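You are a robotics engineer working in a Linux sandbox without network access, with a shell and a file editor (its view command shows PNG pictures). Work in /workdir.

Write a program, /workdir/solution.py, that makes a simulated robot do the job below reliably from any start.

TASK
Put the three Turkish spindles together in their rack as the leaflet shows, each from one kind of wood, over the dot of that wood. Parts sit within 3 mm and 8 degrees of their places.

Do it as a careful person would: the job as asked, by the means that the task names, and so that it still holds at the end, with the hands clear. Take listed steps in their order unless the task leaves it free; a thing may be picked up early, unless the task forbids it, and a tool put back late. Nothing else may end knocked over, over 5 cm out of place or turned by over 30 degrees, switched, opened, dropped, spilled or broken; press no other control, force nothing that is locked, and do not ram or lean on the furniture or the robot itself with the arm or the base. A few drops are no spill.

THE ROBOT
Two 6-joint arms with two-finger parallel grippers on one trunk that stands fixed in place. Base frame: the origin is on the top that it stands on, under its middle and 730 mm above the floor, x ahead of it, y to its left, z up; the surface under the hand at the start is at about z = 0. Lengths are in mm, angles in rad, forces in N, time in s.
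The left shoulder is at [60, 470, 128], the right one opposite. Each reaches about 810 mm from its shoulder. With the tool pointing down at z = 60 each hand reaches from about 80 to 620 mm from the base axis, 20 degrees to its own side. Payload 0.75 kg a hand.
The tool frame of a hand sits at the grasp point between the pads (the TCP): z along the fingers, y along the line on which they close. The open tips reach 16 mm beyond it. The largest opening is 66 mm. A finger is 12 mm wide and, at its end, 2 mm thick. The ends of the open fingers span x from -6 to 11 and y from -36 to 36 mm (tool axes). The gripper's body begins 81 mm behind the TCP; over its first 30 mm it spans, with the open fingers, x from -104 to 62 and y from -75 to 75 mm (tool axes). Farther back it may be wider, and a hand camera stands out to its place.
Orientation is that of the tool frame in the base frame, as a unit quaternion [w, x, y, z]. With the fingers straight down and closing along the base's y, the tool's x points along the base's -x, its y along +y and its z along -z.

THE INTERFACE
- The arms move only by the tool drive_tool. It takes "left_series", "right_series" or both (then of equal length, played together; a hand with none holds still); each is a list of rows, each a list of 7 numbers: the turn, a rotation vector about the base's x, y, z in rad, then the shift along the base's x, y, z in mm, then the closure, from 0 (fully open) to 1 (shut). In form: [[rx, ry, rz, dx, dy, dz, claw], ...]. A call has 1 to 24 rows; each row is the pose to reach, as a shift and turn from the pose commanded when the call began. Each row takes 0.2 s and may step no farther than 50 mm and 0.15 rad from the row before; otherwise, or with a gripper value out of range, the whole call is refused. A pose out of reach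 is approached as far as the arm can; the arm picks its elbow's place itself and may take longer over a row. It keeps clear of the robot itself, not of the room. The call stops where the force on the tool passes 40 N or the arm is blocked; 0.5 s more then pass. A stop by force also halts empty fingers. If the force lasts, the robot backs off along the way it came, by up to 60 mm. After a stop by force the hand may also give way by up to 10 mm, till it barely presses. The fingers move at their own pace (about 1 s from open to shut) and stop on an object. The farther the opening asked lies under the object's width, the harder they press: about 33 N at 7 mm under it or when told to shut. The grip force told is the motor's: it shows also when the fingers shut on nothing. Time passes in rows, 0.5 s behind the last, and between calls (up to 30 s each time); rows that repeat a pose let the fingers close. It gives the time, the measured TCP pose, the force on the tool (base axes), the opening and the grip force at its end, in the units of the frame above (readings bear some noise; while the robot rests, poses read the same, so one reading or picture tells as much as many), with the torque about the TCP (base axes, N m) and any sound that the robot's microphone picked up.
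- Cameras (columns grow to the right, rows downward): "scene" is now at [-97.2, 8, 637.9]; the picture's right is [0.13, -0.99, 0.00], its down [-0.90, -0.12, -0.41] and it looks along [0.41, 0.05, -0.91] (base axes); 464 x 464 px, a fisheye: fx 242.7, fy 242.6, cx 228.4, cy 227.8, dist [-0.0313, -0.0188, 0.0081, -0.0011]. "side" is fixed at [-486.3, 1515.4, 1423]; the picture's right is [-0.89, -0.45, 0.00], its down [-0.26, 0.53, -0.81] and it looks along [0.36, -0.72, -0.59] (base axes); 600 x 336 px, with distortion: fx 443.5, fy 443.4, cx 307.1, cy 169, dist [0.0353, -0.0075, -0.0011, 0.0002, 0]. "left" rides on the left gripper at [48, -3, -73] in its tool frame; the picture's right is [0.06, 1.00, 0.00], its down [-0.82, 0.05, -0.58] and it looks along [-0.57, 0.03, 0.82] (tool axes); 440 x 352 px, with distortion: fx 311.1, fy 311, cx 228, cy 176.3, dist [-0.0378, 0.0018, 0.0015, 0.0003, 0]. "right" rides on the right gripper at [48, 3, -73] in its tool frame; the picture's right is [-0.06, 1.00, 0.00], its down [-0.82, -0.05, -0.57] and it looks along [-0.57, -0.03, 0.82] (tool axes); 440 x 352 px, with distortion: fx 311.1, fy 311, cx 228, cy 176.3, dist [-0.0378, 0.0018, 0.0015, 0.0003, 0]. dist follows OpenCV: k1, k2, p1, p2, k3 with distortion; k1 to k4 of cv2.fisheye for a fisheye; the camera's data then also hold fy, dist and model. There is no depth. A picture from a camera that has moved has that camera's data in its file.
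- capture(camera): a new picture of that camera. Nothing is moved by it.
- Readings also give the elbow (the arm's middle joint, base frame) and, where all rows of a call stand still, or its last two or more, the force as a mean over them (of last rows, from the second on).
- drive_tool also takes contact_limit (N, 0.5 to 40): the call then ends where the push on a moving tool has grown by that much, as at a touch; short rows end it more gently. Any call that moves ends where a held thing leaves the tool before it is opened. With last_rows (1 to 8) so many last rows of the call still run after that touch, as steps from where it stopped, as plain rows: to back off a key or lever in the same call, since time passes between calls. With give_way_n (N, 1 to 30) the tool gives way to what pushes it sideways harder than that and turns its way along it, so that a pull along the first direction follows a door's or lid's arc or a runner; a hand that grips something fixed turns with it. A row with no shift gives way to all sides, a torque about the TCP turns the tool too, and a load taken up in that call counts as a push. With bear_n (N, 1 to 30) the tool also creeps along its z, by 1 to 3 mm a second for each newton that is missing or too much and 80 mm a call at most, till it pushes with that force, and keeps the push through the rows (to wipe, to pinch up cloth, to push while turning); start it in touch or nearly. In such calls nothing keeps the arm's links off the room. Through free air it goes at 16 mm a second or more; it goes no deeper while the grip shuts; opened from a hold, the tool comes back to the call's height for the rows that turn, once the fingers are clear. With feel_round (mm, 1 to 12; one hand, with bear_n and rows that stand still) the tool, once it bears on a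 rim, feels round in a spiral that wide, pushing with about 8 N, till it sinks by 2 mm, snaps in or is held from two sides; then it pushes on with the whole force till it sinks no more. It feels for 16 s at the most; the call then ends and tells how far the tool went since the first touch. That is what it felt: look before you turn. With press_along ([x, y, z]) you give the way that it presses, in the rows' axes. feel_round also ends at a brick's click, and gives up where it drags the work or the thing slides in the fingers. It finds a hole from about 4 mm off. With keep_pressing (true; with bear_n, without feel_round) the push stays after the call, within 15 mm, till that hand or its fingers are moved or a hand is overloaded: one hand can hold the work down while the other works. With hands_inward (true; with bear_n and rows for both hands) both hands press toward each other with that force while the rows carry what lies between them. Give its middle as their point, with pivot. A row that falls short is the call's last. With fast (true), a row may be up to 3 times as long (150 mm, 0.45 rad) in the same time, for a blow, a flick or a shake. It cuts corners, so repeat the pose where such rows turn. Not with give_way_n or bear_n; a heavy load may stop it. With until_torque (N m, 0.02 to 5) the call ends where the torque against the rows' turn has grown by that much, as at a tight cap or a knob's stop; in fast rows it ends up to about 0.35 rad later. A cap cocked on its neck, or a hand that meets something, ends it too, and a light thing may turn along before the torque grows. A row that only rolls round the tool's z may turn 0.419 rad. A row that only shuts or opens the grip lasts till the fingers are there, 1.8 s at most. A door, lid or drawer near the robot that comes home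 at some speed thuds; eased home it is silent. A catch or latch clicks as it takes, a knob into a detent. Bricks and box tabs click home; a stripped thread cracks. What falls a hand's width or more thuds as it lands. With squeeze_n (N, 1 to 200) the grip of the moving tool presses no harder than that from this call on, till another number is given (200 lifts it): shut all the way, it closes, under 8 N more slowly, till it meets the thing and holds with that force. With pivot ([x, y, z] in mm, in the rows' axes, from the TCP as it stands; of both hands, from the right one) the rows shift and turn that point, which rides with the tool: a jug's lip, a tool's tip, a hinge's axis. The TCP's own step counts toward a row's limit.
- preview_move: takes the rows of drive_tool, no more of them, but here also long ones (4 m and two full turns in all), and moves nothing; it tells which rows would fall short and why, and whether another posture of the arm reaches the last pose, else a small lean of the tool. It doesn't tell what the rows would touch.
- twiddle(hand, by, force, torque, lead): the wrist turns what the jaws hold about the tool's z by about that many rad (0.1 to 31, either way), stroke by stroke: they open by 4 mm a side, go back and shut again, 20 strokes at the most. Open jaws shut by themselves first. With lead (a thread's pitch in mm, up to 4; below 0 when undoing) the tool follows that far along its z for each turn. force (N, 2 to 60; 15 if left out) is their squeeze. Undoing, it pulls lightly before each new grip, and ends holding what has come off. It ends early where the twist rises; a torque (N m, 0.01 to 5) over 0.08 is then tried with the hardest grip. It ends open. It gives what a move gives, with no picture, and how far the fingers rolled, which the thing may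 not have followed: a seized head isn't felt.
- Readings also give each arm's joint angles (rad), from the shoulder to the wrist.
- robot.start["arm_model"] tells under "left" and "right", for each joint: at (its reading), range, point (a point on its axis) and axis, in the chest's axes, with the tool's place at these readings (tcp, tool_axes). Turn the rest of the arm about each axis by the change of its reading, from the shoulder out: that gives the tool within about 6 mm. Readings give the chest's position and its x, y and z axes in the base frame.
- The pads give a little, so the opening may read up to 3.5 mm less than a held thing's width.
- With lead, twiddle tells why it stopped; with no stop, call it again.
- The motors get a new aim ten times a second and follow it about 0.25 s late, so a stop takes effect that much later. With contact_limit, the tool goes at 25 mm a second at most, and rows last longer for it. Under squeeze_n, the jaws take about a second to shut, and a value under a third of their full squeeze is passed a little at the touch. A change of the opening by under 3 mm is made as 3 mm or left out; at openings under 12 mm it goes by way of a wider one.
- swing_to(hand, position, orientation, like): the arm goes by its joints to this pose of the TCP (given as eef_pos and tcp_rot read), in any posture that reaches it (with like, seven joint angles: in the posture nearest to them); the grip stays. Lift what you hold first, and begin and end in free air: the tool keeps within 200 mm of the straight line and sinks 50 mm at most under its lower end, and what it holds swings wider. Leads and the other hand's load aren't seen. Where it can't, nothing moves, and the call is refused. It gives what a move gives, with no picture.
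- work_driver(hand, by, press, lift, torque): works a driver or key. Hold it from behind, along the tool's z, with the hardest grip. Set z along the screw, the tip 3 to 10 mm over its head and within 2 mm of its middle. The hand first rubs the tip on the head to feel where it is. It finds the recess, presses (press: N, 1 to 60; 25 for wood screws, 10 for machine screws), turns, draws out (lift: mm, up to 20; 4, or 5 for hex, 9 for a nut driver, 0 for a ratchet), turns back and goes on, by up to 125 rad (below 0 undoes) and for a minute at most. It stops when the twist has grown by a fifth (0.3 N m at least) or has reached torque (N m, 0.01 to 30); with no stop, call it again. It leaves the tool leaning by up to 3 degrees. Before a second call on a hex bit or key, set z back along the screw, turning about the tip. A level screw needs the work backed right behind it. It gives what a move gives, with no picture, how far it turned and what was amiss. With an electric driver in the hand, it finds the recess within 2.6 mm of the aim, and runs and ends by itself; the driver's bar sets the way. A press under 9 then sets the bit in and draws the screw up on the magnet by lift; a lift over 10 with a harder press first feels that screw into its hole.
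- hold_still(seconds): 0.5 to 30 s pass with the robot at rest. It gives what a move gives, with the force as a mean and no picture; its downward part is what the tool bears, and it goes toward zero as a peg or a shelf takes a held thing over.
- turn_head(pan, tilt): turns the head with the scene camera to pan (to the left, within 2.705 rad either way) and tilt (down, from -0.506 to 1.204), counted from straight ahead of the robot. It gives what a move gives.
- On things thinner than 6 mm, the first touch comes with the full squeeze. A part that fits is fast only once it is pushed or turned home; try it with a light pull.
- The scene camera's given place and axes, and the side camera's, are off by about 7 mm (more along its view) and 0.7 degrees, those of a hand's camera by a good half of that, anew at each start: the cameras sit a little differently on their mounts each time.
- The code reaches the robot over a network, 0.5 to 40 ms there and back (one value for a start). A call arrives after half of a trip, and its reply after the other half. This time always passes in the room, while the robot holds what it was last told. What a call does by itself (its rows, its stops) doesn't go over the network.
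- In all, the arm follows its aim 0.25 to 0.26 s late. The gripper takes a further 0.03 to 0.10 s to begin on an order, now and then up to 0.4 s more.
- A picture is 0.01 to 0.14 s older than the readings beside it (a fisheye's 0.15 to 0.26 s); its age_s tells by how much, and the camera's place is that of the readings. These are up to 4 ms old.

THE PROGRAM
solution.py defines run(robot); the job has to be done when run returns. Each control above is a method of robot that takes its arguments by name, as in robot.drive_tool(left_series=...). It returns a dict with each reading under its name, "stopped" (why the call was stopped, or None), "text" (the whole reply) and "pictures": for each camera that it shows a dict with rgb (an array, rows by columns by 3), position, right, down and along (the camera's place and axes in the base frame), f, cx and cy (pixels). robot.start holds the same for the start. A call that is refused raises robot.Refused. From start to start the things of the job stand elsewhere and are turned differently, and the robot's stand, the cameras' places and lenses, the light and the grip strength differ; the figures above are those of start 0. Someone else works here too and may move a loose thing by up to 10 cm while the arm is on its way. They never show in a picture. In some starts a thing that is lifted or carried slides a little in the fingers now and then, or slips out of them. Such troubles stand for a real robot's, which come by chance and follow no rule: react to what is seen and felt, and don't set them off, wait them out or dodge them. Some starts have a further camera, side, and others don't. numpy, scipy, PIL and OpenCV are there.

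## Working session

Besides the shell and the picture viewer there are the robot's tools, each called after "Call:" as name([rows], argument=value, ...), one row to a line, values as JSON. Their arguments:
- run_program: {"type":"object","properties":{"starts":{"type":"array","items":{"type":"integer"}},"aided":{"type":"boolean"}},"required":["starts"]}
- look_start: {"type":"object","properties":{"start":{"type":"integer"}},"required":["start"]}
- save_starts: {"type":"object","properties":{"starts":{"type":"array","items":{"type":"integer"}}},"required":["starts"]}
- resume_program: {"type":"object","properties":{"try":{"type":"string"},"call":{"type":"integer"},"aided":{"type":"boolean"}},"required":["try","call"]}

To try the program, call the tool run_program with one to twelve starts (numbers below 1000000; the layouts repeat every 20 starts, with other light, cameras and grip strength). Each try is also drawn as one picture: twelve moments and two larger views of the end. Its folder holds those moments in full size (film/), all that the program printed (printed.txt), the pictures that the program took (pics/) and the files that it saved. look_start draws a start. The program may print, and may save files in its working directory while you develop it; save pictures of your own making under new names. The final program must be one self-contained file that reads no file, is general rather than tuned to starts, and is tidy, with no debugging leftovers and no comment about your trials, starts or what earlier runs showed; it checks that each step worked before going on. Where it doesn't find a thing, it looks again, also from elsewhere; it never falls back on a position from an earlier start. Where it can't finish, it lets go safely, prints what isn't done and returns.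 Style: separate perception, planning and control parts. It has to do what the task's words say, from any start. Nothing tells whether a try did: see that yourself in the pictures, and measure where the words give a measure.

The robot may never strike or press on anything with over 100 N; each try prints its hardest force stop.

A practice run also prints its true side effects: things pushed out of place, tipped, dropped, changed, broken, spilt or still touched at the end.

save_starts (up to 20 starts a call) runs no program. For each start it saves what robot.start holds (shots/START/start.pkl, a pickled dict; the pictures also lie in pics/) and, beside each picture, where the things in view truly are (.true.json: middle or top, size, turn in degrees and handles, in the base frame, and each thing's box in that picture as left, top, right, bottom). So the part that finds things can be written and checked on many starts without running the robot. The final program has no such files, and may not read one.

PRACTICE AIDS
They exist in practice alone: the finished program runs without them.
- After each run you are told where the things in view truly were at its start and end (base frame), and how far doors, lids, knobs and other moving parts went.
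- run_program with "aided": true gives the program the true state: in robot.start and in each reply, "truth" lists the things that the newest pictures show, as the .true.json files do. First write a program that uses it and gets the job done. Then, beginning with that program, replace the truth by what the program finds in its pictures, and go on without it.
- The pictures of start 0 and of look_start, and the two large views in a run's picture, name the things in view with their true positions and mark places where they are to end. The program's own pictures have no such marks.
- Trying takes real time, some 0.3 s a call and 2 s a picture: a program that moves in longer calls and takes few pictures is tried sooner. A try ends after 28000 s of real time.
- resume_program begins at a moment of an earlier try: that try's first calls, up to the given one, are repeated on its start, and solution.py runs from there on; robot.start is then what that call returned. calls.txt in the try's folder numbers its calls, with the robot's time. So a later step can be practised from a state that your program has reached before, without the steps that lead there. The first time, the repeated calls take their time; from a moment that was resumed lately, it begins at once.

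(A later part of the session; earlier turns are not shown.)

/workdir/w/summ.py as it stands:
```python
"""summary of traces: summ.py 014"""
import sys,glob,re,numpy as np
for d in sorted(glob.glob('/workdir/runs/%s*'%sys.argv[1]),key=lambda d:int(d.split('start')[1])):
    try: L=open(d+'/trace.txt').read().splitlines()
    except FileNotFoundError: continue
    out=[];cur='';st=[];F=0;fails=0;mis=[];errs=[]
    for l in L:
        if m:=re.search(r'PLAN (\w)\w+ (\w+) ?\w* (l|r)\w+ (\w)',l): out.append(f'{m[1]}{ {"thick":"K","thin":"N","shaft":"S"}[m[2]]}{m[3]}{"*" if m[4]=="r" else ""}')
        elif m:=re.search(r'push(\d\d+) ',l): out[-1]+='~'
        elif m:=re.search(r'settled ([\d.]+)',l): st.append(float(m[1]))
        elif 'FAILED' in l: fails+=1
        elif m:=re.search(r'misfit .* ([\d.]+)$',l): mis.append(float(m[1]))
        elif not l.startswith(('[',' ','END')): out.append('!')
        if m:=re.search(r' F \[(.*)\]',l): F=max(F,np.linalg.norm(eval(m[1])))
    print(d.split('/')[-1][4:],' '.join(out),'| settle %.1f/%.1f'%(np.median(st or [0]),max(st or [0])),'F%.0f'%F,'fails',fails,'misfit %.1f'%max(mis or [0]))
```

Call:
run_program(starts=[130,131,132,133,134,135,136,137,138,139,140,141], aided=true)

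```text
start 130: the program ran to its end; ended at 1565 s after 991 calls; force stops 0; side effects: none; picture: runs/018_start130/film.png
truly, at the start (base frame, mm): walnut thick arm middle [232.0, 301.0, 19.0], turned 108.0 degrees; walnut thin arm middle [275.0, -310.0, 19.0], turned -90.0 degrees; walnut shaft middle [406.0, -264.0, 72.0], turned -90.0 degrees; padauk thick arm middle [181.0, 101.0, 19.0], turned 163.0 degrees; padauk thin arm middle [275.0, -210.0, 19.0], turned -90.0 degrees; padauk shaft middle [404.0, -324.0, 72.0], turned -90.0 degrees; maple thick arm middle [447.0, 176.0, 19.0], turned -176.0 degrees; maple thin arm middle [275.0, -260.0, 19.0], turned -90.0 degrees; maple shaft middle [406.0, -204.0, 72.0], turned -90.0 degrees; spindle rack middle [315.0, 20.0, 68.0], turned -90.0 degrees; spindle rack kit board middle [335.0, 20.0, 27.0], turned -90.0 degrees; spindle rack leaflet middle [621.0, 20.0, 213.0], turned -90.0 degrees
truly, at the end (base frame, mm): walnut thick arm middle [315.0, 132.0, 125.0], turned 90.0 degrees; walnut thin arm middle [315.0, 132.0, 125.0], turned -90.0 degrees; walnut shaft middle [315.0, 132.0, 106.0], turned -64.0 degrees; padauk thick arm middle [315.0, 20.0, 125.0], turned 90.0 degrees; padauk thin arm middle [315.0, 20.0, 125.0], turned -90.0 degrees; padauk shaft middle [316.0, 21.0, 106.0], turned -24.0 degrees; maple thick arm middle [316.0, -92.0, 125.0], turned 90.0 degrees; maple thin arm middle [316.0, -92.0, 125.0], turned -90.0 degrees; maple shaft middle [316.0, -92.0, 106.0], turned 147.0 degrees
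Note: the maple thin arm is not where it was.
Note: forced drop.
Note: forced drop.
Note: the walnut shaft slipped from the fingers.
Note: forced drop.
Note: the padauk thin arm slipped from the fingers.
Note: the padauk thin arm has slid in the fingers.
Note: forced drop.
Note: the padauk shaft slipped from the fingers.
Note: forced drop.
Note: the right arm was stopped: stopped in row 1 (right hand): the held thing left the tool; the commanded pose is now the measured one.
Note: the maple shaft has been moved.
END 991 t=1565 cpu 371 wall 2480 {'swing_to': 423, 'turn_head': 1, 'capture': 125, 'drive_tool': 720}

start 131: the program ran to its end; ended at 2016 s after 1240 calls; force stops 0; side effects: none; picture: runs/018_start131/film.png
truly, at the start (base frame, mm): walnut thick arm middle [471.0, 154.0, 19.0], turned -176.0 degrees; walnut thin arm middle [275.0, -310.0, 19.0], turned -90.0 degrees; walnut shaft middle [406.0, -264.0, 72.0], turned -90.0 degrees; padauk thick arm middle [259.0, 381.0, 19.0], turned 71.0 degrees; padauk thin arm middle [275.0, -210.0, 19.0], turned -90.0 degrees; padauk shaft middle [404.0, -324.0, 72.0], turned -90.0 degrees; maple thick arm middle [486.0, 369.0, 19.0], turned -33.0 degrees; maple thin arm middle [275.0, -260.0, 19.0], turned -90.0 degrees; maple shaft middle [406.0, -204.0, 72.0], turned -90.0 degrees; spindle rack middle [315.0, 20.0, 68.0], turned -90.0 degrees; spindle rack kit board middle [335.0, 20.0, 27.0], turned -90.0 degrees; spindle rack leaflet middle [621.0, 20.0, 213.0], turned -90.0 degrees
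truly, at the end (base frame, mm): walnut thick arm middle [315.0, 131.0, 125.0], turned 90.0 degrees; walnut thin arm middle [315.0, 131.0, 125.0], turned -90.0 degrees; walnut shaft middle [315.0, 131.0, 106.0], turned -167.0 degrees; padauk thick arm middle [315.0, 20.0, 125.0], turned -90.0 degrees; padauk thin arm middle [315.0, 20.0, 125.0], turned -90.0 degrees; padauk shaft middle [315.0, 20.0, 106.0], turned -52.0 degrees; maple thick arm middle [315.0, -92.0, 125.0], turned -90.0 degrees; maple thin arm middle [314.0, -91.0, 125.0], turned -90.0 degrees; maple shaft middle [314.0, -92.0, 106.0], turned 175.0 degrees
the maple thick arm slipped from the fingers.
Note: the left hand has no free way.
Note: the maple thick arm has slid in the fingers.
Note: the maple thin arm is not where it was.
Note: the left hand has no free way.
Note: the left hand has no free way.
Note: the left hand has no free way.
Note: the left hand has no free way.
Note: the left hand has no free way.
Note: the maple thin arm is not where it was.
Note: the maple shaft is not where it was.
Note: the padauk shaft is not where it was.
Note: a part is not to be seen.
Note: forced drop.
Note: the maple shaft slipped from the fingers.
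END 1240 t=2016 cpu 593 wall 3051 {'swing_to': 740, 'turn_head': 1, 'capture': 174, 'drive_tool': 752}

start 132: the program ran to its end; ended at 1299 s after 823 calls; force stops 0; side effects: none; picture: runs/018_start132/film.png
truly, at the start (base frame, mm): walnut thick arm middle [212.0, 9.0, 19.0], turned -64.0 degrees; walnut thin arm middle [275.0, -310.0, 19.0], turned -90.0 degrees; walnut shaft middle [406.0, -264.0, 72.0], turned -90.0 degrees; padauk thick arm middle [182.0, 342.0, 19.0], turned 67.0 degrees; padauk thin arm middle [275.0, -210.0, 19.0], turned -90.0 degrees; padauk shaft middle [404.0, -324.0, 72.0], turned -90.0 degrees; maple thick arm middle [327.0, 296.0, 19.0], turned 147.0 degrees; maple thin arm middle [275.0, -260.0, 19.0], turned -90.0 degrees; maple shaft middle [406.0, -204.0, 72.0], turned -90.0 degrees; spindle rack middle [315.0, 20.0, 68.0], turned -90.0 degrees; spindle rack kit board middle [335.0, 20.0, 27.0], turned -90.0 degrees; spindle rack leaflet middle [621.0, 20.0, 213.0], turned -90.0 degrees
truly, at the end (base frame, mm): walnut thick arm middle [315.0, 132.0, 125.0], turned -90.0 degrees; walnut thin arm middle [315.0, 132.0, 125.0], turned -90.0 degrees; walnut shaft middle [315.0, 131.0, 106.0], turned -140.0 degrees; padauk thick arm middle [315.0, 20.0, 125.0], turned -90.0 degrees; padauk thin arm middle [315.0, 20.0, 125.0], turned -90.0 degrees; padauk shaft middle [315.0, 21.0, 106.0], turned -40.0 degrees; maple thick arm middle [315.0, -93.0, 125.0], turned 90.0 degrees; maple thin arm middle [315.0, -93.0, 125.0], turned -90.0 degrees; maple shaft middle [316.0, -93.0, 106.0], turned 130.0 degrees
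Note: the maple shaft is not where it was.
Note: forced drop.
Note: the walnut thin arm slipped from the fingers.
END 823 t=1298 cpu 307 wall 2148 {'swing_to': 352, 'turn_head': 1, 'capture': 113, 'drive_tool': 590}

start 133: the program ran to its end; ended at 2253 s after 1455 calls; force stops 0; side effects: none; picture: runs/018_start133/film.png
truly, at the start (base frame, mm): walnut thick arm middle [396.0, -18.0, 19.0], turned -92.0 degrees; walnut thin arm middle [275.0, -410.0, 19.0], turned -90.0 degrees; walnut shaft middle [406.0, -364.0, 72.0], turned -90.0 degrees; padauk thick arm middle [378.0, 282.0, 19.0], turned 175.0 degrees; padauk thin arm middle [275.0, -310.0, 19.0], turned -90.0 degrees; padauk shaft middle [404.0, -424.0, 72.0], turned -90.0 degrees; maple thick arm middle [209.0, 289.0, 19.0], turned -90.0 degrees; maple thin arm middle [275.0, -360.0, 19.0], turned -90.0 degrees; maple shaft middle [406.0, -304.0, 72.0], turned -90.0 degrees; spindle rack middle [315.0, -80.0, 68.0], turned -90.0 degrees; spindle rack kit board middle [335.0, -80.0, 27.0], turned -90.0 degrees; spindle rack leaflet middle [621.0, -80.0, 213.0], turned -90.0 degrees
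truly, at the end (base frame, mm): walnut thick arm middle [315.0, 32.0, 125.0], turned 90.0 degrees; walnut thin arm middle [315.0, 32.0, 125.0], turned 90.0 degrees; walnut shaft middle [315.0, 33.0, 106.0], turned -169.0 degrees; padauk thick arm middle [315.0, -80.0, 125.0], turned 90.0 degrees; padauk thin arm middle [315.0, -81.0, 125.0], turned -90.0 degrees; padauk shaft middle [315.0, -80.0, 106.0], turned -80.0 degrees; maple thick arm middle [315.0, -192.0, 125.0], turned 90.0 degrees; maple thin arm middle [315.0, -192.0, 125.0], turned -90.0 degrees; maple shaft middle [315.0, -192.0, 106.0], turned -136.0 degrees; spindle rack middle [315.0, -80.0, 68.0], turned -90.0 degrees
 walnut thick arm may not be where it seems to be.
Note: the grip on the walnut thin arm failed.
Note: the padauk thin arm has slid in the fingers.
Note: forced drop.
Note: the maple thin arm slipped from the fingers.
Note: forced drop.
Note: the maple shaft slipped from the fingers.
Note: the maple shaft is not where it was.
Note: a part is not to be seen.
Note: the maple shaft is not where it was.
Note: the maple shaft is not where it was.
Note: a part is not to be seen.
Note: the maple shaft has been moved.
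Note: the maple shaft has been moved.
Note: the maple shaft is not where it was.
END 1455 t=2253 cpu 584 wall 3128 {'swing_to': 900, 'turn_head': 1, 'capture': 205, 'drive_tool': 723}

start 134: the program ran to its end; ended at 1762 s after 1118 calls; force stops 0; side effects: none; picture: runs/018_start134/film.png
truly, at the start (base frame, mm): walnut thick arm middle [323.0, 414.0, 19.0], turned 33.0 degrees; walnut thin arm middle [275.0, -260.0, 19.0], turned -90.0 degrees; walnut shaft middle [406.0, -214.0, 72.0], turned -90.0 degrees; padauk thick arm middle [244.0, 305.0, 19.0], turned 146.0 degrees; padauk thin arm middle [275.0, -160.0, 19.0], turned -90.0 degrees; padauk shaft middle [404.0, -274.0, 72.0], turned -90.0 degrees; maple thick arm middle [472.0, 410.0, 19.0], turned -4.0 degrees; maple thin arm middle [275.0, -210.0, 19.0], turned -90.0 degrees; maple shaft middle [406.0, -154.0, 72.0], turned -90.0 degrees; spindle rack middle [315.0, 70.0, 68.0], turned -90.0 degrees; spindle rack kit board middle [335.0, 70.0, 27.0], turned -90.0 degrees; spindle rack leaflet middle [621.0, 70.0, 213.0], turned -90.0 degrees
truly, at the end (base frame, mm): walnut thick arm middle [315.0, 181.0, 125.0], turned -90.0 degrees; walnut thin arm middle [315.0, 182.0, 125.0], turned -90.0 degrees; walnut shaft middle [314.0, 181.0, 106.0], turned -132.0 degrees; padauk thick arm middle [315.0, 69.0, 125.0], turned 90.0 degrees; padauk thin arm middle [315.0, 70.0, 125.0], turned 90.0 degrees; padauk shaft middle [315.0, 69.0, 106.0], turned -175.0 degrees; maple thick arm middle [315.0, -43.0, 125.0], turned -90.0 degrees; maple thin arm middle [315.0, -42.0, 125.0], turned -90.0 degrees; maple shaft middle [316.0, -43.0, 106.0], turned -173.0 degrees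; spindle rack middle [315.0, 70.0, 68.0], turned -90.0 degrees
Note: the walnut thin arm has been moved.
Note: the walnut thin arm is not where it was.
Note: the left arm was stopped: out of reach.
Note: the walnut shaft does not go in.
Note: forced drop.
Note: the padauk thick arm slipped from the fingers.
Note: the padauk thin arm has been moved.
Note: the padauk thin arm is not where it was.
Note: forced drop.
Note: the padauk thin arm slipped from the fingers.
Note: forced drop.
Note: the maple shaft slipped from the fingers.
END 1118 t=1762 cpu 418 wall 2800 {'swing_to': 573, 'turn_head': 1, 'capture': 155, 'drive_tool': 795}

start 135: the program ran to its end; ended at 1466 s after 964 calls; force stops 0; side effects: none; picture: runs/018_start135/film.png
truly, at the start (base frame, mm): walnut thick arm middle [225.0, 254.0, 19.0], turned 31.0 degrees; walnut thin arm middle [275.0, -310.0, 19.0], turned -90.0 degrees; walnut shaft middle [406.0, -264.0, 72.0], turned -90.0 degrees; padauk thick arm middle [460.0, 317.0, 19.0], turned 50.0 degrees; padauk thin arm middle [275.0, -210.0, 19.0], turned -90.0 degrees; padauk shaft middle [404.0, -324.0, 72.0], turned -90.0 degrees; maple thick arm middle [430.0, 161.0, 19.0], turned 139.0 degrees; maple thin arm middle [275.0, -260.0, 19.0], turned -90.0 degrees; maple shaft middle [406.0, -204.0, 72.0], turned -90.0 degrees; spindle rack middle [315.0, 20.0, 68.0], turned -90.0 degrees; spindle rack kit board middle [335.0, 20.0, 27.0], turned -90.0 degrees; spindle rack leaflet middle [621.0, 20.0, 213.0], turned -90.0 degrees
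truly, at the end (base frame, mm): walnut thick arm middle [315.0, 132.0, 125.0], turned 90.0 degrees; walnut thin arm middle [315.0, 132.0, 125.0], turned -90.0 degrees; walnut shaft middle [316.0, 132.0, 106.0], turned -138.0 degrees; padauk thick arm middle [315.0, 20.0, 125.0], turned 90.0 degrees; padauk thin arm middle [315.0, 20.0, 125.0], turned -91.0 degrees; padauk shaft middle [316.0, 20.0, 106.0], turned -30.0 degrees; maple thick arm middle [315.0, -92.0, 125.0], turned 90.0 degrees; maple thin arm middle [316.0, -92.0, 125.0], turned -90.0 degrees; maple shaft middle [316.0, -93.0, 106.0], turned 147.0 degrees
Note: forced drop.
Note: the walnut thin arm slipped from the fingers.
Note: forced drop.
Note: the padauk shaft slipped from the fingers.
Note: forced drop.
Note: the maple thin arm slipped from the fingers.
Note: forced drop.
Note: the right arm was stopped: stopped in row 1 (right hand): the held thing left the tool; the commanded pose is now the measured one.
END 964 t=1466 cpu 282 wall 2177 {'swing_to': 368, 'turn_head': 1, 'capture': 122, 'drive_tool': 684}

start 136: the program ran to its end; ended at 1228 s after 862 calls; force stops 0; side effects: none; picture: runs/018_start136/film.png
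truly, at the start (base frame, mm): walnut thick arm middle [364.0, 389.0, 19.0], turned -92.0 degrees; walnut thin arm middle [275.0, -310.0, 19.0], turned -90.0 degrees; walnut shaft middle [406.0, -264.0, 72.0], turned -90.0 degrees; padauk thick arm middle [186.0, 278.0, 19.0], turned -134.0 degrees; padauk thin arm middle [275.0, -210.0, 19.0], turned -90.0 degrees; padauk shaft middle [404.0, -324.0, 72.0], turned -90.0 degrees; maple thick arm middle [455.0, 259.0, 19.0], turned -6.0 degrees; maple thin arm middle [275.0, -260.0, 19.0], turned -90.0 degrees; maple shaft middle [406.0, -204.0, 72.0], turned -90.0 degrees; spindle rack middle [315.0, 20.0, 68.0], turned -90.0 degrees; spindle rack kit board middle [335.0, 20.0, 27.0], turned -90.0 degrees; spindle rack leaflet middle [622.0, 18.0, 213.0], turned -91.0 degrees
truly, at the end (base frame, mm): walnut thick arm middle [316.0, 132.0, 125.0], turned 90.0 degrees; walnut thin arm middle [316.0, 132.0, 125.0], turned -91.0 degrees; walnut shaft middle [316.0, 133.0, 106.0], turned -141.0 degrees; padauk thick arm middle [315.0, 20.0, 125.0], turned 90.0 degrees; padauk thin arm middle [315.0, 20.0, 125.0], turned -91.0 degrees; padauk shaft middle [316.0, 19.0, 106.0], turned -41.0 degrees; maple thick arm middle [316.0, -91.0, 125.0], turned -90.0 degrees; maple thin arm middle [316.0, -91.0, 125.0], turned -90.0 degrees; maple shaft middle [316.0, -91.0, 106.0], turned 131.0 degrees
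Note: the walnut thick arm has been moved.
Note: the walnut thick arm is not where it was.
Note: forced drop.
Note: the walnut thick arm slipped from the fingers.
Note: no hand can take the walnut thick arm where it lies.
Note: forced drop.
Note: the padauk thick arm slipped from the fingers.
END 862 t=1228 cpu 150 wall 1643 {'swing_to': 240, 'turn_head': 1, 'capture': 101, 'drive_tool': 719}

start 137: the program ran to its end; ended at 1462 s after 945 calls; force stops 0; side effects: none; picture: runs/018_start137/film.png
truly, at the start (base frame, mm): walnut thick arm middle [200.0, 261.0, 19.0], turned 139.0 degrees; walnut thin arm middle [275.0, -260.0, 19.0], turned -90.0 degrees; walnut shaft middle [406.0, -214.0, 72.0], turned -90.0 degrees; padauk thick arm middle [284.0, 387.0, 19.0], turned 89.0 degrees; padauk thin arm middle [275.0, -160.0, 19.0], turned -90.0 degrees; padauk shaft middle [404.0, -274.0, 72.0], turned -90.0 degrees; maple thick arm middle [476.0, 315.0, 19.0], turned 81.0 degrees; maple thin arm middle [275.0, -210.0, 19.0], turned -90.0 degrees; maple shaft middle [406.0, -154.0, 72.0], turned -90.0 degrees; spindle rack middle [315.0, 70.0, 68.0], turned -90.0 degrees; spindle rack kit board middle [335.0, 70.0, 27.0], turned -90.0 degrees; spindle rack leaflet middle [621.0, 70.0, 213.0], turned -90.0 degrees
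truly, at the end (base frame, mm): walnut thick arm middle [315.0, 182.0, 125.0], turned 90.0 degrees; walnut thin arm middle [315.0, 182.0, 125.0], turned -90.0 degrees; walnut shaft middle [315.0, 182.0, 106.0], turned -129.0 degrees; padauk thick arm middle [315.0, 70.0, 125.0], turned 90.0 degrees; padauk thin arm middle [315.0, 70.0, 125.0], turned 90.0 degrees; padauk shaft middle [315.0, 70.0, 106.0], turned -173.0 degrees; maple thick arm middle [315.0, -42.0, 125.0], turned 90.0 degrees; maple thin arm middle [315.0, -42.0, 125.0], turned -90.0 degrees; maple shaft middle [315.0, -41.0, 106.0], turned -79.0 degrees
Note: the maple thin arm is not where it was.
Note: the padauk thin arm has slid in the fingers.
Note: forced drop.
Note: the maple thick arm slipped from the fingers.
Note: forced drop.
Note: the maple thin arm slipped from the fingers.
Note: the maple thin arm has slid in the fingers.
Note: the maple thin arm does not go in.
END 945 t=1462 cpu 319 wall 2365 {'swing_to': 407, 'turn_head': 1, 'capture': 123, 'drive_tool': 725}

start 138: the program ran to its end; ended at 1379 s after 932 calls; force stops 0; side effects: none; picture: runs/018_start138/film.png
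truly, at the start (base frame, mm): walnut thick arm middle [463.0, 105.0, 19.0], turned -175.0 degrees; walnut thin arm middle [275.0, -260.0, 19.0], turned -90.0 degrees; walnut shaft middle [406.0, -214.0, 72.0], turned -90.0 degrees; padauk thick arm middle [446.0, 191.0, 19.0], turned 34.0 degrees; padauk thin arm middle [275.0, -160.0, 19.0], turned -90.0 degrees; padauk shaft middle [404.0, -274.0, 72.0], turned -90.0 degrees; maple thick arm middle [203.0, 335.0, 19.0], turned 94.0 degrees; maple thin arm middle [275.0, -210.0, 19.0], turned -90.0 degrees; maple shaft middle [406.0, -154.0, 72.0], turned -90.0 degrees; spindle rack middle [315.0, 70.0, 68.0], turned -90.0 degrees; spindle rack kit board middle [335.0, 70.0, 27.0], turned -90.0 degrees; spindle rack leaflet middle [621.0, 70.0, 213.0], turned -90.0 degrees
truly, at the end (base frame, mm): walnut thick arm middle [315.0, 182.0, 125.0], turned 90.0 degrees; walnut thin arm middle [315.0, 182.0, 125.0], turned -90.0 degrees; walnut shaft middle [316.0, 182.0, 106.0], turned -127.0 degrees; padauk thick arm middle [316.0, 69.0, 125.0], turned -90.0 degrees; padauk thin arm middle [315.0, 69.0, 125.0], turned 90.0 degrees; padauk shaft middle [316.0, 69.0, 106.0], turned 4.0 degrees; maple thick arm middle [316.0, -43.0, 125.0], turned -90.0 degrees; maple thin arm middle [316.0, -43.0, 125.0], turned -91.0 degrees; maple shaft middle [316.0, -43.0, 106.0], turned 126.0 degrees
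Note: the maple thin arm is not where it was.
Note: forced drop.
Note: the padauk thin arm slipped from the fingers.
Note: the padauk thin arm has been moved.
Note: the padauk thin arm is not where it was.
Note: forced drop.
Note: the padauk shaft slipped from the fingers.
Note: no hand can take the padauk shaft where it lies.
Note: no hand can take the padauk shaft where it lies.
Note: the padauk shaft has been moved.
Note: the padauk shaft may not be where it seems to be.
Note: the maple shaft has been moved.
Note: the maple shaft is not where it was.
END 932 t=1379 cpu 279 wall 2157 {'swing_to': 380, 'turn_head': 1, 'capture': 140, 'drive_tool': 656}

start 139: the program ran to its end; ended at 6166 s after 3059 calls; force stops 0; side effects: none; picture: runs/018_start139/film.png
truly, at the start (base frame, mm): walnut thick arm middle [492.0, 356.0, 19.0], turned 152.0 degrees; walnut thin arm middle [275.0, -310.0, 19.0], turned -90.0 degrees; walnut shaft middle [406.0, -264.0, 72.0], turned -90.0 degrees; padauk thick arm middle [435.0, 261.0, 19.0], turned 151.0 degrees; padauk thin arm middle [275.0, -210.0, 19.0], turned -90.0 degrees; padauk shaft middle [404.0, -324.0, 72.0], turned -90.0 degrees; maple thick arm middle [220.0, 189.0, 19.0], turned 95.0 degrees; maple thin arm middle [275.0, -260.0, 19.0], turned -90.0 degrees; maple shaft middle [406.0, -204.0, 72.0], turned -90.0 degrees; spindle rack middle [315.0, 20.0, 68.0], turned -90.0 degrees; spindle rack kit board middle [335.0, 20.0, 27.0], turned -90.0 degrees; spindle rack leaflet middle [621.0, 20.0, 213.0], turned -90.0 degrees
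truly, at the end (base frame, mm): walnut thick arm middle [331.0, 141.0, 137.0], turned 79.0 degrees; walnut thin arm middle [275.0, -310.0, 19.0], turned -90.0 degrees; walnut shaft middle [406.0, -264.0, 72.0], turned -90.0 degrees; padauk thick arm middle [315.0, 20.0, 125.0], turned 90.0 degrees; padauk thin arm middle [315.0, 20.0, 125.0], turned -90.0 degrees; padauk shaft middle [315.0, 21.0, 106.0], turned -7.0 degrees; maple thick arm middle [315.0, -92.0, 125.0], turned 90.0 degrees; maple thin arm middle [314.0, -92.0, 125.0], turned -89.0 degrees; maple shaft middle [315.0, -92.0, 106.0], turned -139.0 degrees
t to be seen.
Note: a part is not to be seen.
Note: the left arm was stopped: stopped in row 6 (left hand): the held thing left the tool; the commanded pose is now the measured one.
Note: the padauk thin arm slipped from the fingers.
Note: a part is not to be seen.
Note: the left hand has no free way.
Note: the left hand has no free way.
Note: the left hand has no free way.
Note: the maple shaft is not where it was.
Note: the left hand has no free way.
Note: the left hand has no free way.
Not done: the walnut spindle, from its thick arm on.
Not done: the maple spindle, from its shaft on.
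END 3059 t=6166 cpu 2825 wall 8443 {'swing_to': 3680, 'turn_head': 2, 'capture': 487, 'drive_tool': 419}

start 140: the program ran to its end; ended at 3413 s after 1947 calls; force stops 0; side effects: none; picture: runs/018_start140/film.png
truly, at the start (base frame, mm): walnut thick arm middle [320.0, 277.0, 19.0], turned 84.0 degrees; walnut thin arm middle [275.0, -310.0, 19.0], turned -90.0 degrees; walnut shaft middle [406.0, -264.0, 72.0], turned -90.0 degrees; padauk thick arm middle [431.0, 74.0, 19.0], turned -131.0 degrees; padauk thin arm middle [275.0, -210.0, 19.0], turned -90.0 degrees; padauk shaft middle [404.0, -324.0, 72.0], turned -90.0 degrees; maple thick arm middle [195.0, 140.0, 19.0], turned 18.0 degrees; maple thin arm middle [275.0, -260.0, 19.0], turned -90.0 degrees; maple shaft middle [406.0, -204.0, 72.0], turned -90.0 degrees; spindle rack middle [315.0, 20.0, 68.0], turned -90.0 degrees; spindle rack kit board middle [335.0, 20.0, 27.0], turned -90.0 degrees; spindle rack leaflet middle [621.0, 20.0, 213.0], turned -90.0 degrees
truly, at the end (base frame, mm): walnut thick arm middle [315.0, 132.0, 125.0], turned -90.0 degrees; walnut thin arm middle [315.0, 132.0, 125.0], turned -90.0 degrees; walnut shaft middle [315.0, 132.0, 106.0], turned -112.0 degrees; padauk thick arm middle [315.0, 21.0, 125.0], turned 90.0 degrees; padauk thin arm middle [315.0, 21.0, 125.0], turned -90.0 degrees; padauk shaft middle [315.0, 21.0, 106.0], turned -48.0 degrees; maple thick arm middle [315.0, -92.0, 125.0], turned -90.0 degrees; maple thin arm middle [316.0, -92.0, 125.0], turned -90.0 degrees; maple shaft middle [315.0, -91.0, 106.0], turned 154.0 degrees
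 not where it was.
Note: the left hand has no free way.
Note: the left hand has no free way.
Note: the left hand has no free way.
Note: the left hand has no free way.
Note: the left hand has no free way.
Note: the left hand has no free way.
Note: the maple thin arm is not where it was.
Note: the left hand has no free way.
Note: the left hand has no free way.
Note: the left hand has no free way.
Note: the left hand has no free way.
Note: the left hand has no free way.
Note: the left hand has no free way.
Note: the left hand has no free way.
Not done: the padauk spindle, from its shaft on.
END 1947 t=3413 cpu 1112 wall 4413 {'swing_to': 1723, 'turn_head': 1, 'capture': 258, 'drive_tool': 581}

start 141: the program ran to its end; ended at 1474 s after 1050 calls; force stops 0; side effects: none; picture: runs/018_start141/film.png
truly, at the start (base frame, mm): walnut thick arm middle [184.0, 293.0, 19.0], turned 48.0 degrees; walnut thin arm middle [275.0, -310.0, 19.0], turned -90.0 degrees; walnut shaft middle [406.0, -264.0, 72.0], turned -90.0 degrees; padauk thick arm middle [171.0, 192.0, 19.0], turned 137.0 degrees; padauk thin arm middle [275.0, -210.0, 19.0], turned -90.0 degrees; padauk shaft middle [404.0, -324.0, 72.0], turned -90.0 degrees; maple thick arm middle [438.0, 173.0, 19.0], turned 130.0 degrees; maple thin arm middle [275.0, -260.0, 19.0], turned -90.0 degrees; maple shaft middle [406.0, -204.0, 72.0], turned -90.0 degrees; spindle rack middle [315.0, 20.0, 68.0], turned -90.0 degrees; spindle rack kit board middle [335.0, 20.0, 27.0], turned -90.0 degrees; spindle rack leaflet middle [621.0, 20.0, 213.0], turned -90.0 degrees
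truly, at the end (base frame, mm): walnut thick arm middle [314.0, 131.0, 125.0], turned 90.0 degrees; walnut thin arm middle [313.0, 131.0, 125.0], turned 89.0 degrees; walnut shaft middle [313.0, 131.0, 106.0], turned -155.0 degrees; padauk thick arm middle [313.0, 19.0, 125.0], turned 90.0 degrees; padauk thin arm middle [313.0, 19.0, 125.0], turned -90.0 degrees; padauk shaft middle [313.0, 19.0, 106.0], turned -25.0 degrees; maple thick arm middle [313.0, -92.0, 125.0], turned 90.0 degrees; maple thin arm middle [314.0, -92.0, 125.0], turned -90.0 degrees; maple shaft middle [313.0, -92.0, 106.0], turned -105.0 degrees
it lies.
Note: the walnut thin arm may not be where it seems to be.
Note: no hand can take the walnut thin arm where it lies.
Note: no hand can take the walnut thin arm where it lies.
Note: no hand can take the walnut thin arm where it lies.
Note: forced drop.
Note: the padauk thick arm slipped from the fingers.
Note: forced drop.
Note: the padauk shaft slipped from the fingers.
Note: the maple thick arm has been moved.
Note: the maple thick arm is not where it was.
Note: forced drop.
Note: the maple shaft slipped from the fingers.
Note: the walnut thin arm may not be where it seems to be.
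END 1050 t=1474 cpu 243 wall 2102 {'swing_to': 351, 'turn_head': 1, 'capture': 136, 'drive_tool': 751}
```

```bash
cd /workdir/w; python summ.py 018 | cut -c1-260; for s in 130 132 137 138; do echo == $s; grep -E -B12 -m1 "maple (thin arm|shaft) is not where" ../runs/018_start$s/trace.txt | grep -v "obs rack" | cut -c1-130; done
```

```text
start130 ! wKl wNr* ! wNl wSr ! ! wSr pKl pNr ! ! pNr ! pSr ! ! pSr mKl* mKr~~ mNr mSr ! ! mSr ! mSr~~~~ | settle 0.7/1.9 F26 fails 8 misfit 1.0
start131 wKl ! wNr* wNl ! wSr pKl pNr !~ pSr ! ! ! ! ! ! ! ! ! ! ! ! ! ! ! ! ! ! ! ! ! ! ! ! ! ! ! ! ! ! ! ! ! ! ! ! ! ! ! ! ! ! ! ! ! ! ! ! ! ! ! ! ! ! ! mKl ! ! ! mKl ! ! ! ! ! ! ! ! ! ! ! mNr mSr ! ! pSr mSr mSr | settle 0.8/2.9 F33 fails 29 misfit 2.0
start132 ! wKl~~~ wNr* ! ! wNl wSr pKl pNr pSr mKl* mKr mNr mSr~~~ | settle 0.9/3.1 F28 fails 3 misfit 1.1
start133 ! wKr* ! ! wKr* ! wKr* ! wKr* ! ! wKr* wKl~~~ wNr* ! wNr* wNl wSr pKl* pKr~ pNr !~~~~ pSr mKl* mKr mNr ! ! mNr~~ mSr ! ! ! ! ! ! ! mSr ! mSr ! ! | settle 0.8/7.9 F27 fails 49 misfit 1.6
start134 wKl wNr* wNl ! ! wNl ! wNl wSr~~~ !~~~~~~~~~~~ pKl ! ! pNl* ! ! pNr* ! ! pNr* pNl pSr~~~ mKl~ mNr mSr ! ! mSr~~~~~~ | settle 0.8/2.2 F27 fails 11 misfit 1.0
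start135 wKl~ wNr* ! ! wNl wSr~~~ pKl~ pNr pSr ! ! pSr mKl* mKr mNr ! ! mNr* mNr mSr ! ! mSr~ | settle 1.0/2.8 F24 fails 8 misfit 1.5
start136 wKl ! ! wKl ! ! ! wKl* wKl wNr* wNl wSr~ pKl ! ! pKl pNr pSr mKl* mKr~ mNr~ mSr~~~~~~ | settle 0.8/4.5 F28 fails 9 misfit 6.2
start137 ! wKl wNr* wNl wSr pKl pNr* pNl ! pSr~~~~~~~~~~ mKl ! ! mKl~~~~ mNr ! ! mNr !~~~ ! mSr | settle 0.8/4.4 F28 fails 6 misfit 1.0
start138 ! wKl wNr* wNl wSr pKl pNr* ! ! pNl ! ! pNl pSr ! ! ! ! pSr ! ! pSr mKl mNr mSl ! ! mSr~~~~~~~ | settle 0.8/1.9 F28 fails 17 misfit 0.9
start139 wKl ! ! ! ! pKl ! ! ! ! ! pNr ! ! ! ! mKl mNr ! mSr ! ! ! ! ! ! ! ! ! ! ! ! ! ! pNl ! ! ! pNl pSr ! ! ! ! ! ! ! ! | settle 0.7/2.8 F27 fails 238 misfit 1.5
start140 wKl wNr* wNl wSr~ pKl ! ! pKl* pKl ! ! pKl pNr pSr ! ! ! ! ! ! mKl ! ! ! mKr ! ! ! ! ! ! ! ! ! ! ! ! ! ! ! mNr mSr ! | settle 0.7/1.9 F30 fails 9 misfit 1.2
start141 wKl wNr* ! ! ! ! ! ! ! ! ! ! ! ! ! ! ! ! ! ! ! ! ! ! ! ! ! ! ! ! ! ! ! ! ! ! ! ! ! pKl ! ! pKl pNr~~~ pSr ! ! pSr mKl* mKr ! ! mKr mNr~~ mSr ! ! mSr ! wNr* wNl wSr~~~ | settle 0.9/2.7 F32 fails 6 misfit 2.2
== 130
[233] located maple thin arm [ 316. -172.   37.] up [ 0.13  0.99 -0.04] sup 0.64 n 65 err [41.5 88.2 17.5] tilt 8/0
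[233] INSPECT maple thin arm t=503 cpu=279
[235]   obs maple thin arm FAILED n 112
[238]   obs maple thin arm sup 0.61 n 97 step 2.8 err [42.8 94.   9.6] tilt 10/0
[240]   obs maple thin arm FAILED n 109
Note: the maple thin arm is not where it was.
== 132
[167] located padauk thick arm [183. 343.  15.] up [-0.06 -0.01  1.  ] sup 0.84 n 54 err [ 0.7  0.8 -4.3] tilt 3/0
[167] located maple shaft [166. 458.   5.] up [1.   0.   0.06] sup 0.64 n 50 err [-239.8  661.7  -66.6] tilt 3/1
[167] INSPECT padauk thick arm t=316 cpu=157
[170]   obs padauk thick arm sup 0.80 n 156 step 1.4 err [ 0.4  1.8 -0.8] tilt 0/0
[172]   obs padauk thick arm sup 0.80 n 159 step 1.1 err [ 0.4  1.5 -0.9] tilt 0/0
[172] INSPECT maple shaft t=329 cpu=158
[174]   obs maple shaft FAILED n 83
[176]   obs maple shaft FAILED n 82
Note: the maple shaft is not where it was.
== 137
[214] located padauk thin arm [ 277. -162.   16.] up [ 0. -0.  1.] sup 0.81 n 55 err [ 2.  -1.6 -3.2] tilt 0/0
[214] INSPECT padauk thin arm t=394 cpu=195
[218]   obs padauk thin arm sup 0.85 n 109 step 1.7 err [ 0.4 -1.  -0.6] tilt 0/0
[222]   obs padauk thin arm sup 0.80 n 117 step 1.2 err [ 0.4 -0.9 -0.6] tilt 0/0
[230] located maple thin arm [170. 458.  11.] up [ 0.03  0.99 -0.12] sup 0.69 n 61 err [-104.9  668.5   -7.5] tilt 7/0
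[230] INSPECT maple thin arm t=420 cpu=204
[232]   obs maple thin arm FAILED n 102
[234]   obs maple thin arm FAILED n 103
Note: the maple thin arm is not where it was.
== 138
[101] located padauk thin arm [ 294. -161.   16.] up [-0.  0.  1.] sup 0.77 n 68 err [19.3 -1.3 -2.7] tilt 0/0
[101] INSPECT padauk thin arm t=172 cpu=78
[103]   obs padauk thin arm sup 0.81 n 118 step 1.8 err [19.7 -0.9 -0.8] tilt 0/0
[107]   obs padauk thin arm sup 0.84 n 108 step 2.1 err [19.8 -1.  -1. ] tilt 0/0
[162] located maple thin arm [192. 454.  15.] up [ 0.04  0.98 -0.17] sup 0.67 n 63 err [-83.2 663.6  -3.9] tilt 10/0
[162] INSPECT maple thin arm t=274 cpu=121
[164]   obs maple thin arm FAILED n 107
[166]   obs maple thin arm FAILED n 108
Note: the maple thin arm is not where it was.
```

```bash
cd /workdir/w; for r in 017 018; do for d in ../runs/${r}_*; do grep -m1 "PLAN" $d/trace.txt | cut -d']' -f1 | tr -d '[' | tr '\n' ' '; done; echo; done; for s in 130 137 132; do echo == $s; awk '/PLAN/{exit} /located|obs .*shaft/' ../runs/018_start$s/trace.txt | cut -c1-120 | tail -n +4; done
```

```text
112 116 68 162 102 72 111 106 72 89 73 86 
252 112 242 133 235 228 70 265 229 113 70 70 
== 130
[42] located walnut thick arm [241. 300.  18.] up [ 0. -0.  1.] sup 0.81 n 55 err [ 9.  -0.9 -1.2] tilt 0/0
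[48] located maple thick arm [455. 175.  19.] up [-0. -0.  1.] sup 0.77 n 89 err [ 8.2 -0.8 -0.4] tilt 0/0
[57] located block [ 412. -206.    9.] up [ 0. -0.  1.] sup 0.80 n 42 
[57]   obs maple shaft sup 0.76 n 25 step 0.7 err [ 7.2 -1.2  0. ] tilt 1/1
[59] located block [ 412. -266.    9.] up [ 0. -0.  1.] sup 0.83 n 60 
[59]   obs walnut shaft sup 0.85 n 14 step 0.8 err [ 7.2 -1.   0. ] tilt 1/1
[61] located block [ 412. -327.    9.] up [-0. -0.  1.] sup 0.84 n 32 
[61]   obs padauk shaft FAILED n 12
[63] located walnut thin arm [ 282. -309.   16.] up [0. 0. 1.] sup 0.74 n 65 err [ 7.2  0.6 -3. ] tilt 0/0
[63] located padauk thin arm [ 282. -209.   16.] up [0. 0. 1.] sup 0.80 n 55 err [ 7.2  1.  -2.6] tilt 0/0
[65] located block [ 412. -326.    9.] up [0. 0. 1.] sup 0.81 n 36 
[65]   obs padauk shaft sup 0.85 n 23 step 0.8 err [ 6.9 -1.3  0.1] tilt 1/1
[84] located padauk thick arm [189. 100.  16.] up [-0.03  0.04  1.  ] sup 0.84 n 61 err [ 7.9 -0.9 -2.5] tilt 3/0
[161] located maple thick arm [455. 175.  19.] up [-0.  0.  1.] sup 0.85 n 59 err [ 8.1 -0.8  0.1] tilt 0/0
[169] located padauk thick arm [188.  97.  15.] up [-0.01  0.01  1.  ] sup 0.76 n 76 err [ 7.4 -4.  -4.2] tilt 1/0
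[185] located block [ 412. -207.    9.] up [0. 0. 1.] sup 0.82 n 49 
[185]   obs maple shaft sup 0.79 n 20 step 1.0 err [ 6.7 -1.4  0.1] tilt 1/1
[185] located block [ 412. -267.    9.] up [0. 0. 1.] sup 0.80 n 41 
[185]   obs walnut shaft FAILED n 11
[185] located block [ 412. -327.    9.] up [ 0. -0.  1.] sup 0.74 n 38 
[185]   obs padauk shaft FAILED n 14
[187]   obs maple shaft sup 0.78 n 40 step 1.1 err [ 7.4 -1.7  0.3] tilt 1/1
[189]   obs maple shaft sup 0.83 n 38 step 1.2 err [ 7.3 -1.8  0.5] tilt 1/1
[193]   obs walnut shaft sup 0.81 n 18 step 0.7 err [ 7.2 -1.6  0. ] tilt 1/1
[193] located padauk thin arm [ 281. -210.   16.] up [0. 0. 1.] sup 0.67 n 60 err [ 5.7  0.3 -3.4] tilt 0/0
[195]   obs walnut shaft sup 0.83 n 39 step 1.1 err [ 7.3 -1.6  0.1] tilt 1/1
[197]   obs walnut shaft sup 0.80 n 38 step 0.6 err [ 7.2 -1.7  0.2] tilt 1/1
[205] located walnut thin arm [ 283. -311.   16.] up [0. 0. 1.] sup 0.84 n 56 err [ 8.2 -0.7 -3. ] tilt 0/0
[212] located walnut thick arm [239. 299.  16.] up [-0.    0.01  1.  ] sup 0.75 n 76 err [ 7.4 -1.7 -2.6] tilt 1/0
[233] located maple thin arm [ 316. -172.   37.] up [ 0.13  0.99 -0.04] sup 0.64 n 65 err [41.5 88.2 17.5] tilt 8/0
[243]   obs padauk shaft sup 0.85 n 16 step 0.6 err [ 7.7 -2.2 -0. ] tilt 1/1
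[243] located maple thin arm [ 281. -261.   16.] up [-0. -0.  1.] sup 0.85 n 60 err [ 6.4 -1.5 -2.7] tilt 0/0
[245]   obs padauk shaft sup 0.85 n 39 step 0.9 err [ 7.8 -1.9  0.3] tilt 1/1
[247]   obs padauk shaft sup 0.85 n 38 step 0.7 err [ 7.8 -1.9  0.2] tilt 1/1
== 137
[42] located padauk thick arm [286. 388.  17.] up [ 0. -0.  1.] sup 0.78 n 101 err [ 2.4  0.6 -1.8] tilt 0/0
[48] located maple thick arm [478. 316.  19.] up [-0. -0.  1.] sup 0.74 n 79 err [ 2.4  0.9 -0.3] tilt 0/0
[59] located block [ 406. -275.    9.] up [ 0. -0.  1.] sup 0.85 n 29 
[61] located block [ 406. -216.    9.] up [0. 0. 1.] sup 0.75 n 50 
[61]   obs walnut shaft FAILED n 12
[61] located block [ 406. -155.    9.] up [0. 0. 1.] sup 0.74 n 47 
[61]   obs maple shaft sup 0.81 n 21 step 0.8 err [ 0.3 -0.6  0.1] tilt 1/1
[63] located block [ 405. -276.    9.] up [0. 0. 1.] sup 0.82 n 56 
[63]   obs padauk shaft sup 0.83 n 21 step 0.8 err [ 0.6 -1.   0.1] tilt 1/1
[65]   obs walnut shaft sup 0.81 n 24 step 0.6 err [ 0.4 -2.3 -0.1] tilt 1/1
[72] located walnut thin arm [ 73. 445.   8.] up [-0.    1.   -0.01] sup 0.64 n 62 err [-202.2  705.3  -10.9] tilt 0/0
[74] located walnut thick arm [206. 266.  28.] up [-0.09 -0.12  0.99] sup 0.70 n 87 err [6.2 4.6 9. ] tilt 8/0
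[107] located maple thin arm [ 275. -210.   17.] up [-0.  0.  1.] sup 0.64 n 77 err [ 0.1  0.1 -1.7] tilt 0/0
[169] located maple thick arm [478. 314.  18.] up [-0. -0.  1.] sup 0.81 n 87 err [ 2.2 -1.2 -1. ] tilt 0/0
[176] located padauk thick arm [286. 388.  18.] up [ 0. -0.  1.] sup 0.80 n 78 err [ 1.8  0.7 -1. ] tilt 0/0
[176] located walnut thick arm [201. 261.  16.] up [0. 0. 1.] sup 0.86 n 57 err [ 0.8  0.2 -2.8] tilt 0/0
[197] located block [ 405. -276.    9.] up [ 0. -0.  1.] sup 0.82 n 56 
[197]   obs padauk shaft sup 0.84 n 23 step 0.5 err [ 0.6 -1.3  0. ] tilt 0/1
[197] located block [ 405. -156.    9.] up [0. 0. 1.] sup 0.82 n 49 
[197]   obs maple shaft sup 0.72 n 17 step 0.8 err [ 0.4 -1.   0.1] tilt 1/1
[197] located block [ 405. -216.    9.] up [0. 0. 1.] sup 0.84 n 42 
[197]   obs walnut shaft sup 0.78 n 17 step 0.9 err [ 0.2 -1.5  0.1] tilt 1/1
[199]   obs walnut shaft sup 0.83 n 38 step 1.6 err [ 0.2 -1.4 -0. ] tilt 1/1
[201]   obs walnut shaft sup 0.78 n 20 step 0.8 err [ 0.1 -1.5  0.1] tilt 1/1
[203]   obs padauk shaft sup 0.85 n 37 step 1.2 err [ 0.6 -1.5 -0.1] tilt 1/1
[205]   obs padauk shaft sup 0.84 n 38 step 0.9 err [ 0.6 -1.3  0.2] tilt 1/1
[208]   obs maple shaft sup 0.69 n 39 step 1.1 err [ 0.2 -1.3  0.2] tilt 1/1
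[211]   obs maple shaft sup 0.80 n 37 step 0.8 err [ 0.3 -1.3  0.2] tilt 1/1
[214] located padauk thin arm [ 277. -162.   16.] up [ 0. -0.  1.] sup 0.81 n 55 err [ 2.  -1.6 -3.2] tilt 0/0
[230] located maple thin arm [170. 458.  11.] up [ 0.03  0.99 -0.12] sup 0.69 n 61 err [-104.9  668.5   -7.5] tilt 7/0
[252] located maple thin arm [ 276. -211.   17.] up [ 0. -0.  1.] sup 0.80 n 62 err [ 1.4 -1.2 -2.4] tilt 0/0
[261] located walnut thin arm [ 274. -259.   15.] up [0. 0. 1.] sup 0.70 n 72 err [-1.   0.7 -4.3] tilt 0/0
== 132
[50] located walnut thick arm [212.  11.  17.] up [0. 0. 1.] sup 0.81 n 98 err [-0.3  1.6 -2.2] tilt 0/0
[57] located block [ 403. -204.    9.] up [ 0. -0.  1.] sup 0.80 n 42 
[57]   obs maple shaft sup 0.76 n 25 step 0.7 err [-2.3  0.8  0. ] tilt 1/1
[59] located block [ 402. -264.    9.] up [ 0. -0.  1.] sup 0.84 n 61 
[59]   obs walnut shaft sup 0.84 n 14 step 0.9 err [-2.8  0.5  0. ] tilt 1/1
[59] located maple thin arm [ 273. -258.   16.] up [0. 0. 1.] sup 0.76 n 82 err [-2.5  1.9 -2.7] tilt 0/0
[61] located block [ 403. -325.    9.] up [-0. -0.  1.] sup 0.83 n 29 
[61]   obs padauk shaft sup 0.84 n 14 step 0.8 err [-2.5  0.1  0. ] tilt 1/1
[63] located padauk thin arm [ 273. -206.   16.] up [0. 0. 1.] sup 0.76 n 55 err [-1.8  3.6 -2.8] tilt 0/0
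[74] located maple thick arm [329. 297.  18.] up [ 0. -0.  1.] sup 0.81 n 88 err [ 1.5  1.4 -1.4] tilt 0/0
[82] located padauk thick arm [184. 344.  18.] up [-0.   -0.05  1.  ] sup 0.83 n 81 err [ 1.8  2.3 -0.6] tilt 3/0
[167] located padauk thick arm [183. 343.  15.] up [-0.06 -0.01  1.  ] sup 0.84 n 54 err [ 0.7  0.8 -4.3] tilt 3/0
[167] located maple shaft [166. 458.   5.] up [1.   0.   0.06] sup 0.64 n 50 err [-239.8  661.7  -66.6] tilt 3/1
[174]   obs maple shaft FAILED n 83
[176]   obs maple shaft FAILED n 82
[184] located walnut thick arm [211.  10.  17.] up [0. 0. 1.] sup 0.77 n 78 err [-1.5  0.5 -1.7] tilt 0/0
[199] located block [ 402. -324.    9.] up [-0. -0.  1.] sup 0.80 n 43 
[199]   obs padauk shaft sup 0.84 n 20 step 0.5 err [-2.3  0.1 -0. ] tilt 1/1
[199] located block [ 403. -264.    9.] up [-0. -0.  1.] sup 0.80 n 42 
[199]   obs walnut shaft FAILED n 13
[199] located block [ 403. -204.    9.] up [-0. -0.  1.] sup 0.70 n 41 
[201]   obs padauk shaft sup 0.86 n 37 step 1.0 err [-2.4  0.2 -0.1] tilt 1/1
[203]   obs padauk shaft sup 0.86 n 38 step 0.8 err [-2.2  0.3 -0. ] tilt 1/1
[205] located maple thin arm [ 273. -260.   17.] up [ 0. -0.  1.] sup 0.78 n 64 err [-2.2  0.4 -2.3] tilt 0/0
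[205] located walnut thin arm [ 273. -310.   16.] up [ 0. -0.  1.] sup 0.82 n 59 err [-2.4 -0.2 -2.8] tilt 0/0
[216]   obs walnut shaft sup 0.81 n 18 step 0.6 err [-1.8  0.7  0.1] tilt 1/1
[216] located block [ 403. -204.    9.] up [0. 0. 1.] sup 0.82 n 54 
[216]   obs maple shaft sup 0.79 n 17 step 0.7 err [-2.5  0.4  0.1] tilt 1/1
[218]   obs walnut shaft sup 0.84 n 38 step 1.3 err [-1.7  0.5 -0.1] tilt 1/1
[220]   obs walnut shaft sup 0.82 n 20 step 0.8 err [-1.9  0.3 -0. ] tilt 1/1
[222]   obs maple shaft sup 0.81 n 37 step 1.0 err [-1.9  0.4 -0.2] tilt 1/1
[225]   obs maple shaft sup 0.74 n 39 step 1.3 err [-1.9  0.3  0. ] tilt 1/1
[227] located padauk thin arm [ 273. -208.   16.] up [-0.  0.  1.] sup 0.67 n 76 err [-1.7  2.2 -2.8] tilt 0/0
[238] located maple thick arm [327. 297.  18.] up [-0.  0.  1.] sup 0.81 n 80 err [ 0.2  1.4 -1. ] tilt 0/0
```

```bash
cd /workdir/w; cat harvest.py; cat feat.py | head -60; ls data | head -5; du -sh data; df -h /workdir | tail -1; du -sh ../runs
```

```text
"""harvest.py RUN_start... : replays runs and stores part fits with their pictures"""
from off import *
import copy
_obs=Scene.observe; _search=Scene.search
def occ(sc,picture,but): return [(b.kind,b.pose(picture.camera)) for b in sc.bodies() if b not in (but,sc.board)]
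def record(sc,picture,kind,fit,how,but,state):
    job=JOB[0]; i=job.robot.i; data=job.robot.C[i][2]
    world=picture.camera.pose()@fit.pose
    for t in data.get('truth') or []: TR[t['name']]=t
    off=apply(sc.rack.pose(),(0,0,58.5))-TR['spindle rack']['centre'] if 'spindle rack' in TR else 0
    cands=[(np.linalg.norm(world[:3,3]-off-t['centre']),n) for n,t in TR.items() if n.endswith(kind)]
    d,name=min(cands,default=(999,''))
    OUT.append(dict(run=RUN,call=i,kind=kind,how=how,state=state,pose=fit.pose,support=fit.support,amount=fit.amount,score=fit.score,dist=d,name=name,cam=picture.camera.pose(),occ=occ(sc,picture,but),floor=sc.floor_at(world[:3,3])))
    if i not in PICS: PICS[i]=(next(iter(data['pictures'].values())),np.packbits(picture.mask))
def obs(self,picture,body,*a,**k):
    fit=_obs(self,picture,body,*a,**k)
    if fit and body in self.parts: record(self,picture,body.kind,fit,'observe',body,'world' if body.parent is self.world else 'rack' if body.parent is self.rack else 'block' if body.parent in self.blocks else 'hand')
    return fit
def search(self,picture,kind,*a):
    found=_search(self,picture,kind,*a)
    if kind in PART_KINDS:
        for s in found:
            if s.fit.support>0.6: record(self,picture,kind,s.fit,'search',None,self.stands_out(picture,s))
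    return found
Scene.observe=obs; Scene.search=search
for RUN in sys.argv[1:]:
    OUT=[];PICS={};TR={}
    C=calls(RUN); first=min(int(x[-8:-4]) for x in glob.glob(rundir(RUN)+'/s[0-9]*.pkl'))
    for c in C[1:first+1]:
        for t in (c[2] or {}).get('truth') or []: TR[t['name']]=t
    job=snap(RUN,first); job.robot=Fake(C,job.at,min(len(C),900))
    for a in job.arms.values(): a.robot=job.robot
    out=sys.stdout; sys.stdout=open('/dev/null','w')
    try: job.assemble(); job.check_again()
    except Stop: pass
    sys.stdout=out; print(RUN,job.robot.i,len(C),len(OUT),flush=True)
    pickle.dump((OUT,PICS),open(f'/workdir/w/data/{RUN}.pkl','wb'))
from off import *
def body_points(kind):
    if kind=='shaft': return np.array([(x,y,z) for z,r in [(z,1.2) for z in range(-10,26,4)]+[(z,4) for z in range(33,49,2)] for x,y in ((r,0),(-r,0),(0,r),(0,-r))],float)
    _,w,h=THICK_HALF if kind=='thick arm' else THIN_HALF
    return np.array([(k*x,a*w,b*h) for k in (1,-1) for x in np.arange(16,35,2.0) for a in (-.6,0,.6) for b in (-.5,.5)])
BP={k:body_points(k) for k in PART_KINDS}
def load():
    rows=[]
    for f in sorted(glob.glob('/workdir/w/data/016*.pkl')):
        OUT,PICS=pickle.load(open(f,'rb')); cache={}
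        for o in OUT:
            if o['call'] not in cache:
                d,m=PICS[o['call']]; p=Picture(d,None); p.mask=np.unpackbits(m)[:p.mask.size].reshape(p.mask.shape); cache={o['call']:p}
            p=cache[o['call']]; occ=[(SHAPES[k],P) for k,P in o['occ']]
            for key,pts in (('tones',BP[o['kind']]),('core',SHAPES[o['kind']].core)):
                pts=apply(o['pose'],pts); o[key]=p.tones_at(pts[in_sight(p,pts,occ)])
            o['low']=apply(o['cam']@o['pose'],SHAPES[o['kind']].corners)[:,2].min()-o['floor']
            del o['occ']; rows.append(o)
    return rows
if __name__=='__main__': pickle.dump(load(),open('/workdir/w/data/rows.pk','wb'))
016_start101.pkl
016_start102.pkl
016_start105.pkl
016_start110.pkl
016_start113.pkl
926M	data
/dev/vda        252G   14G   68G  17% /
11G	../runs
```

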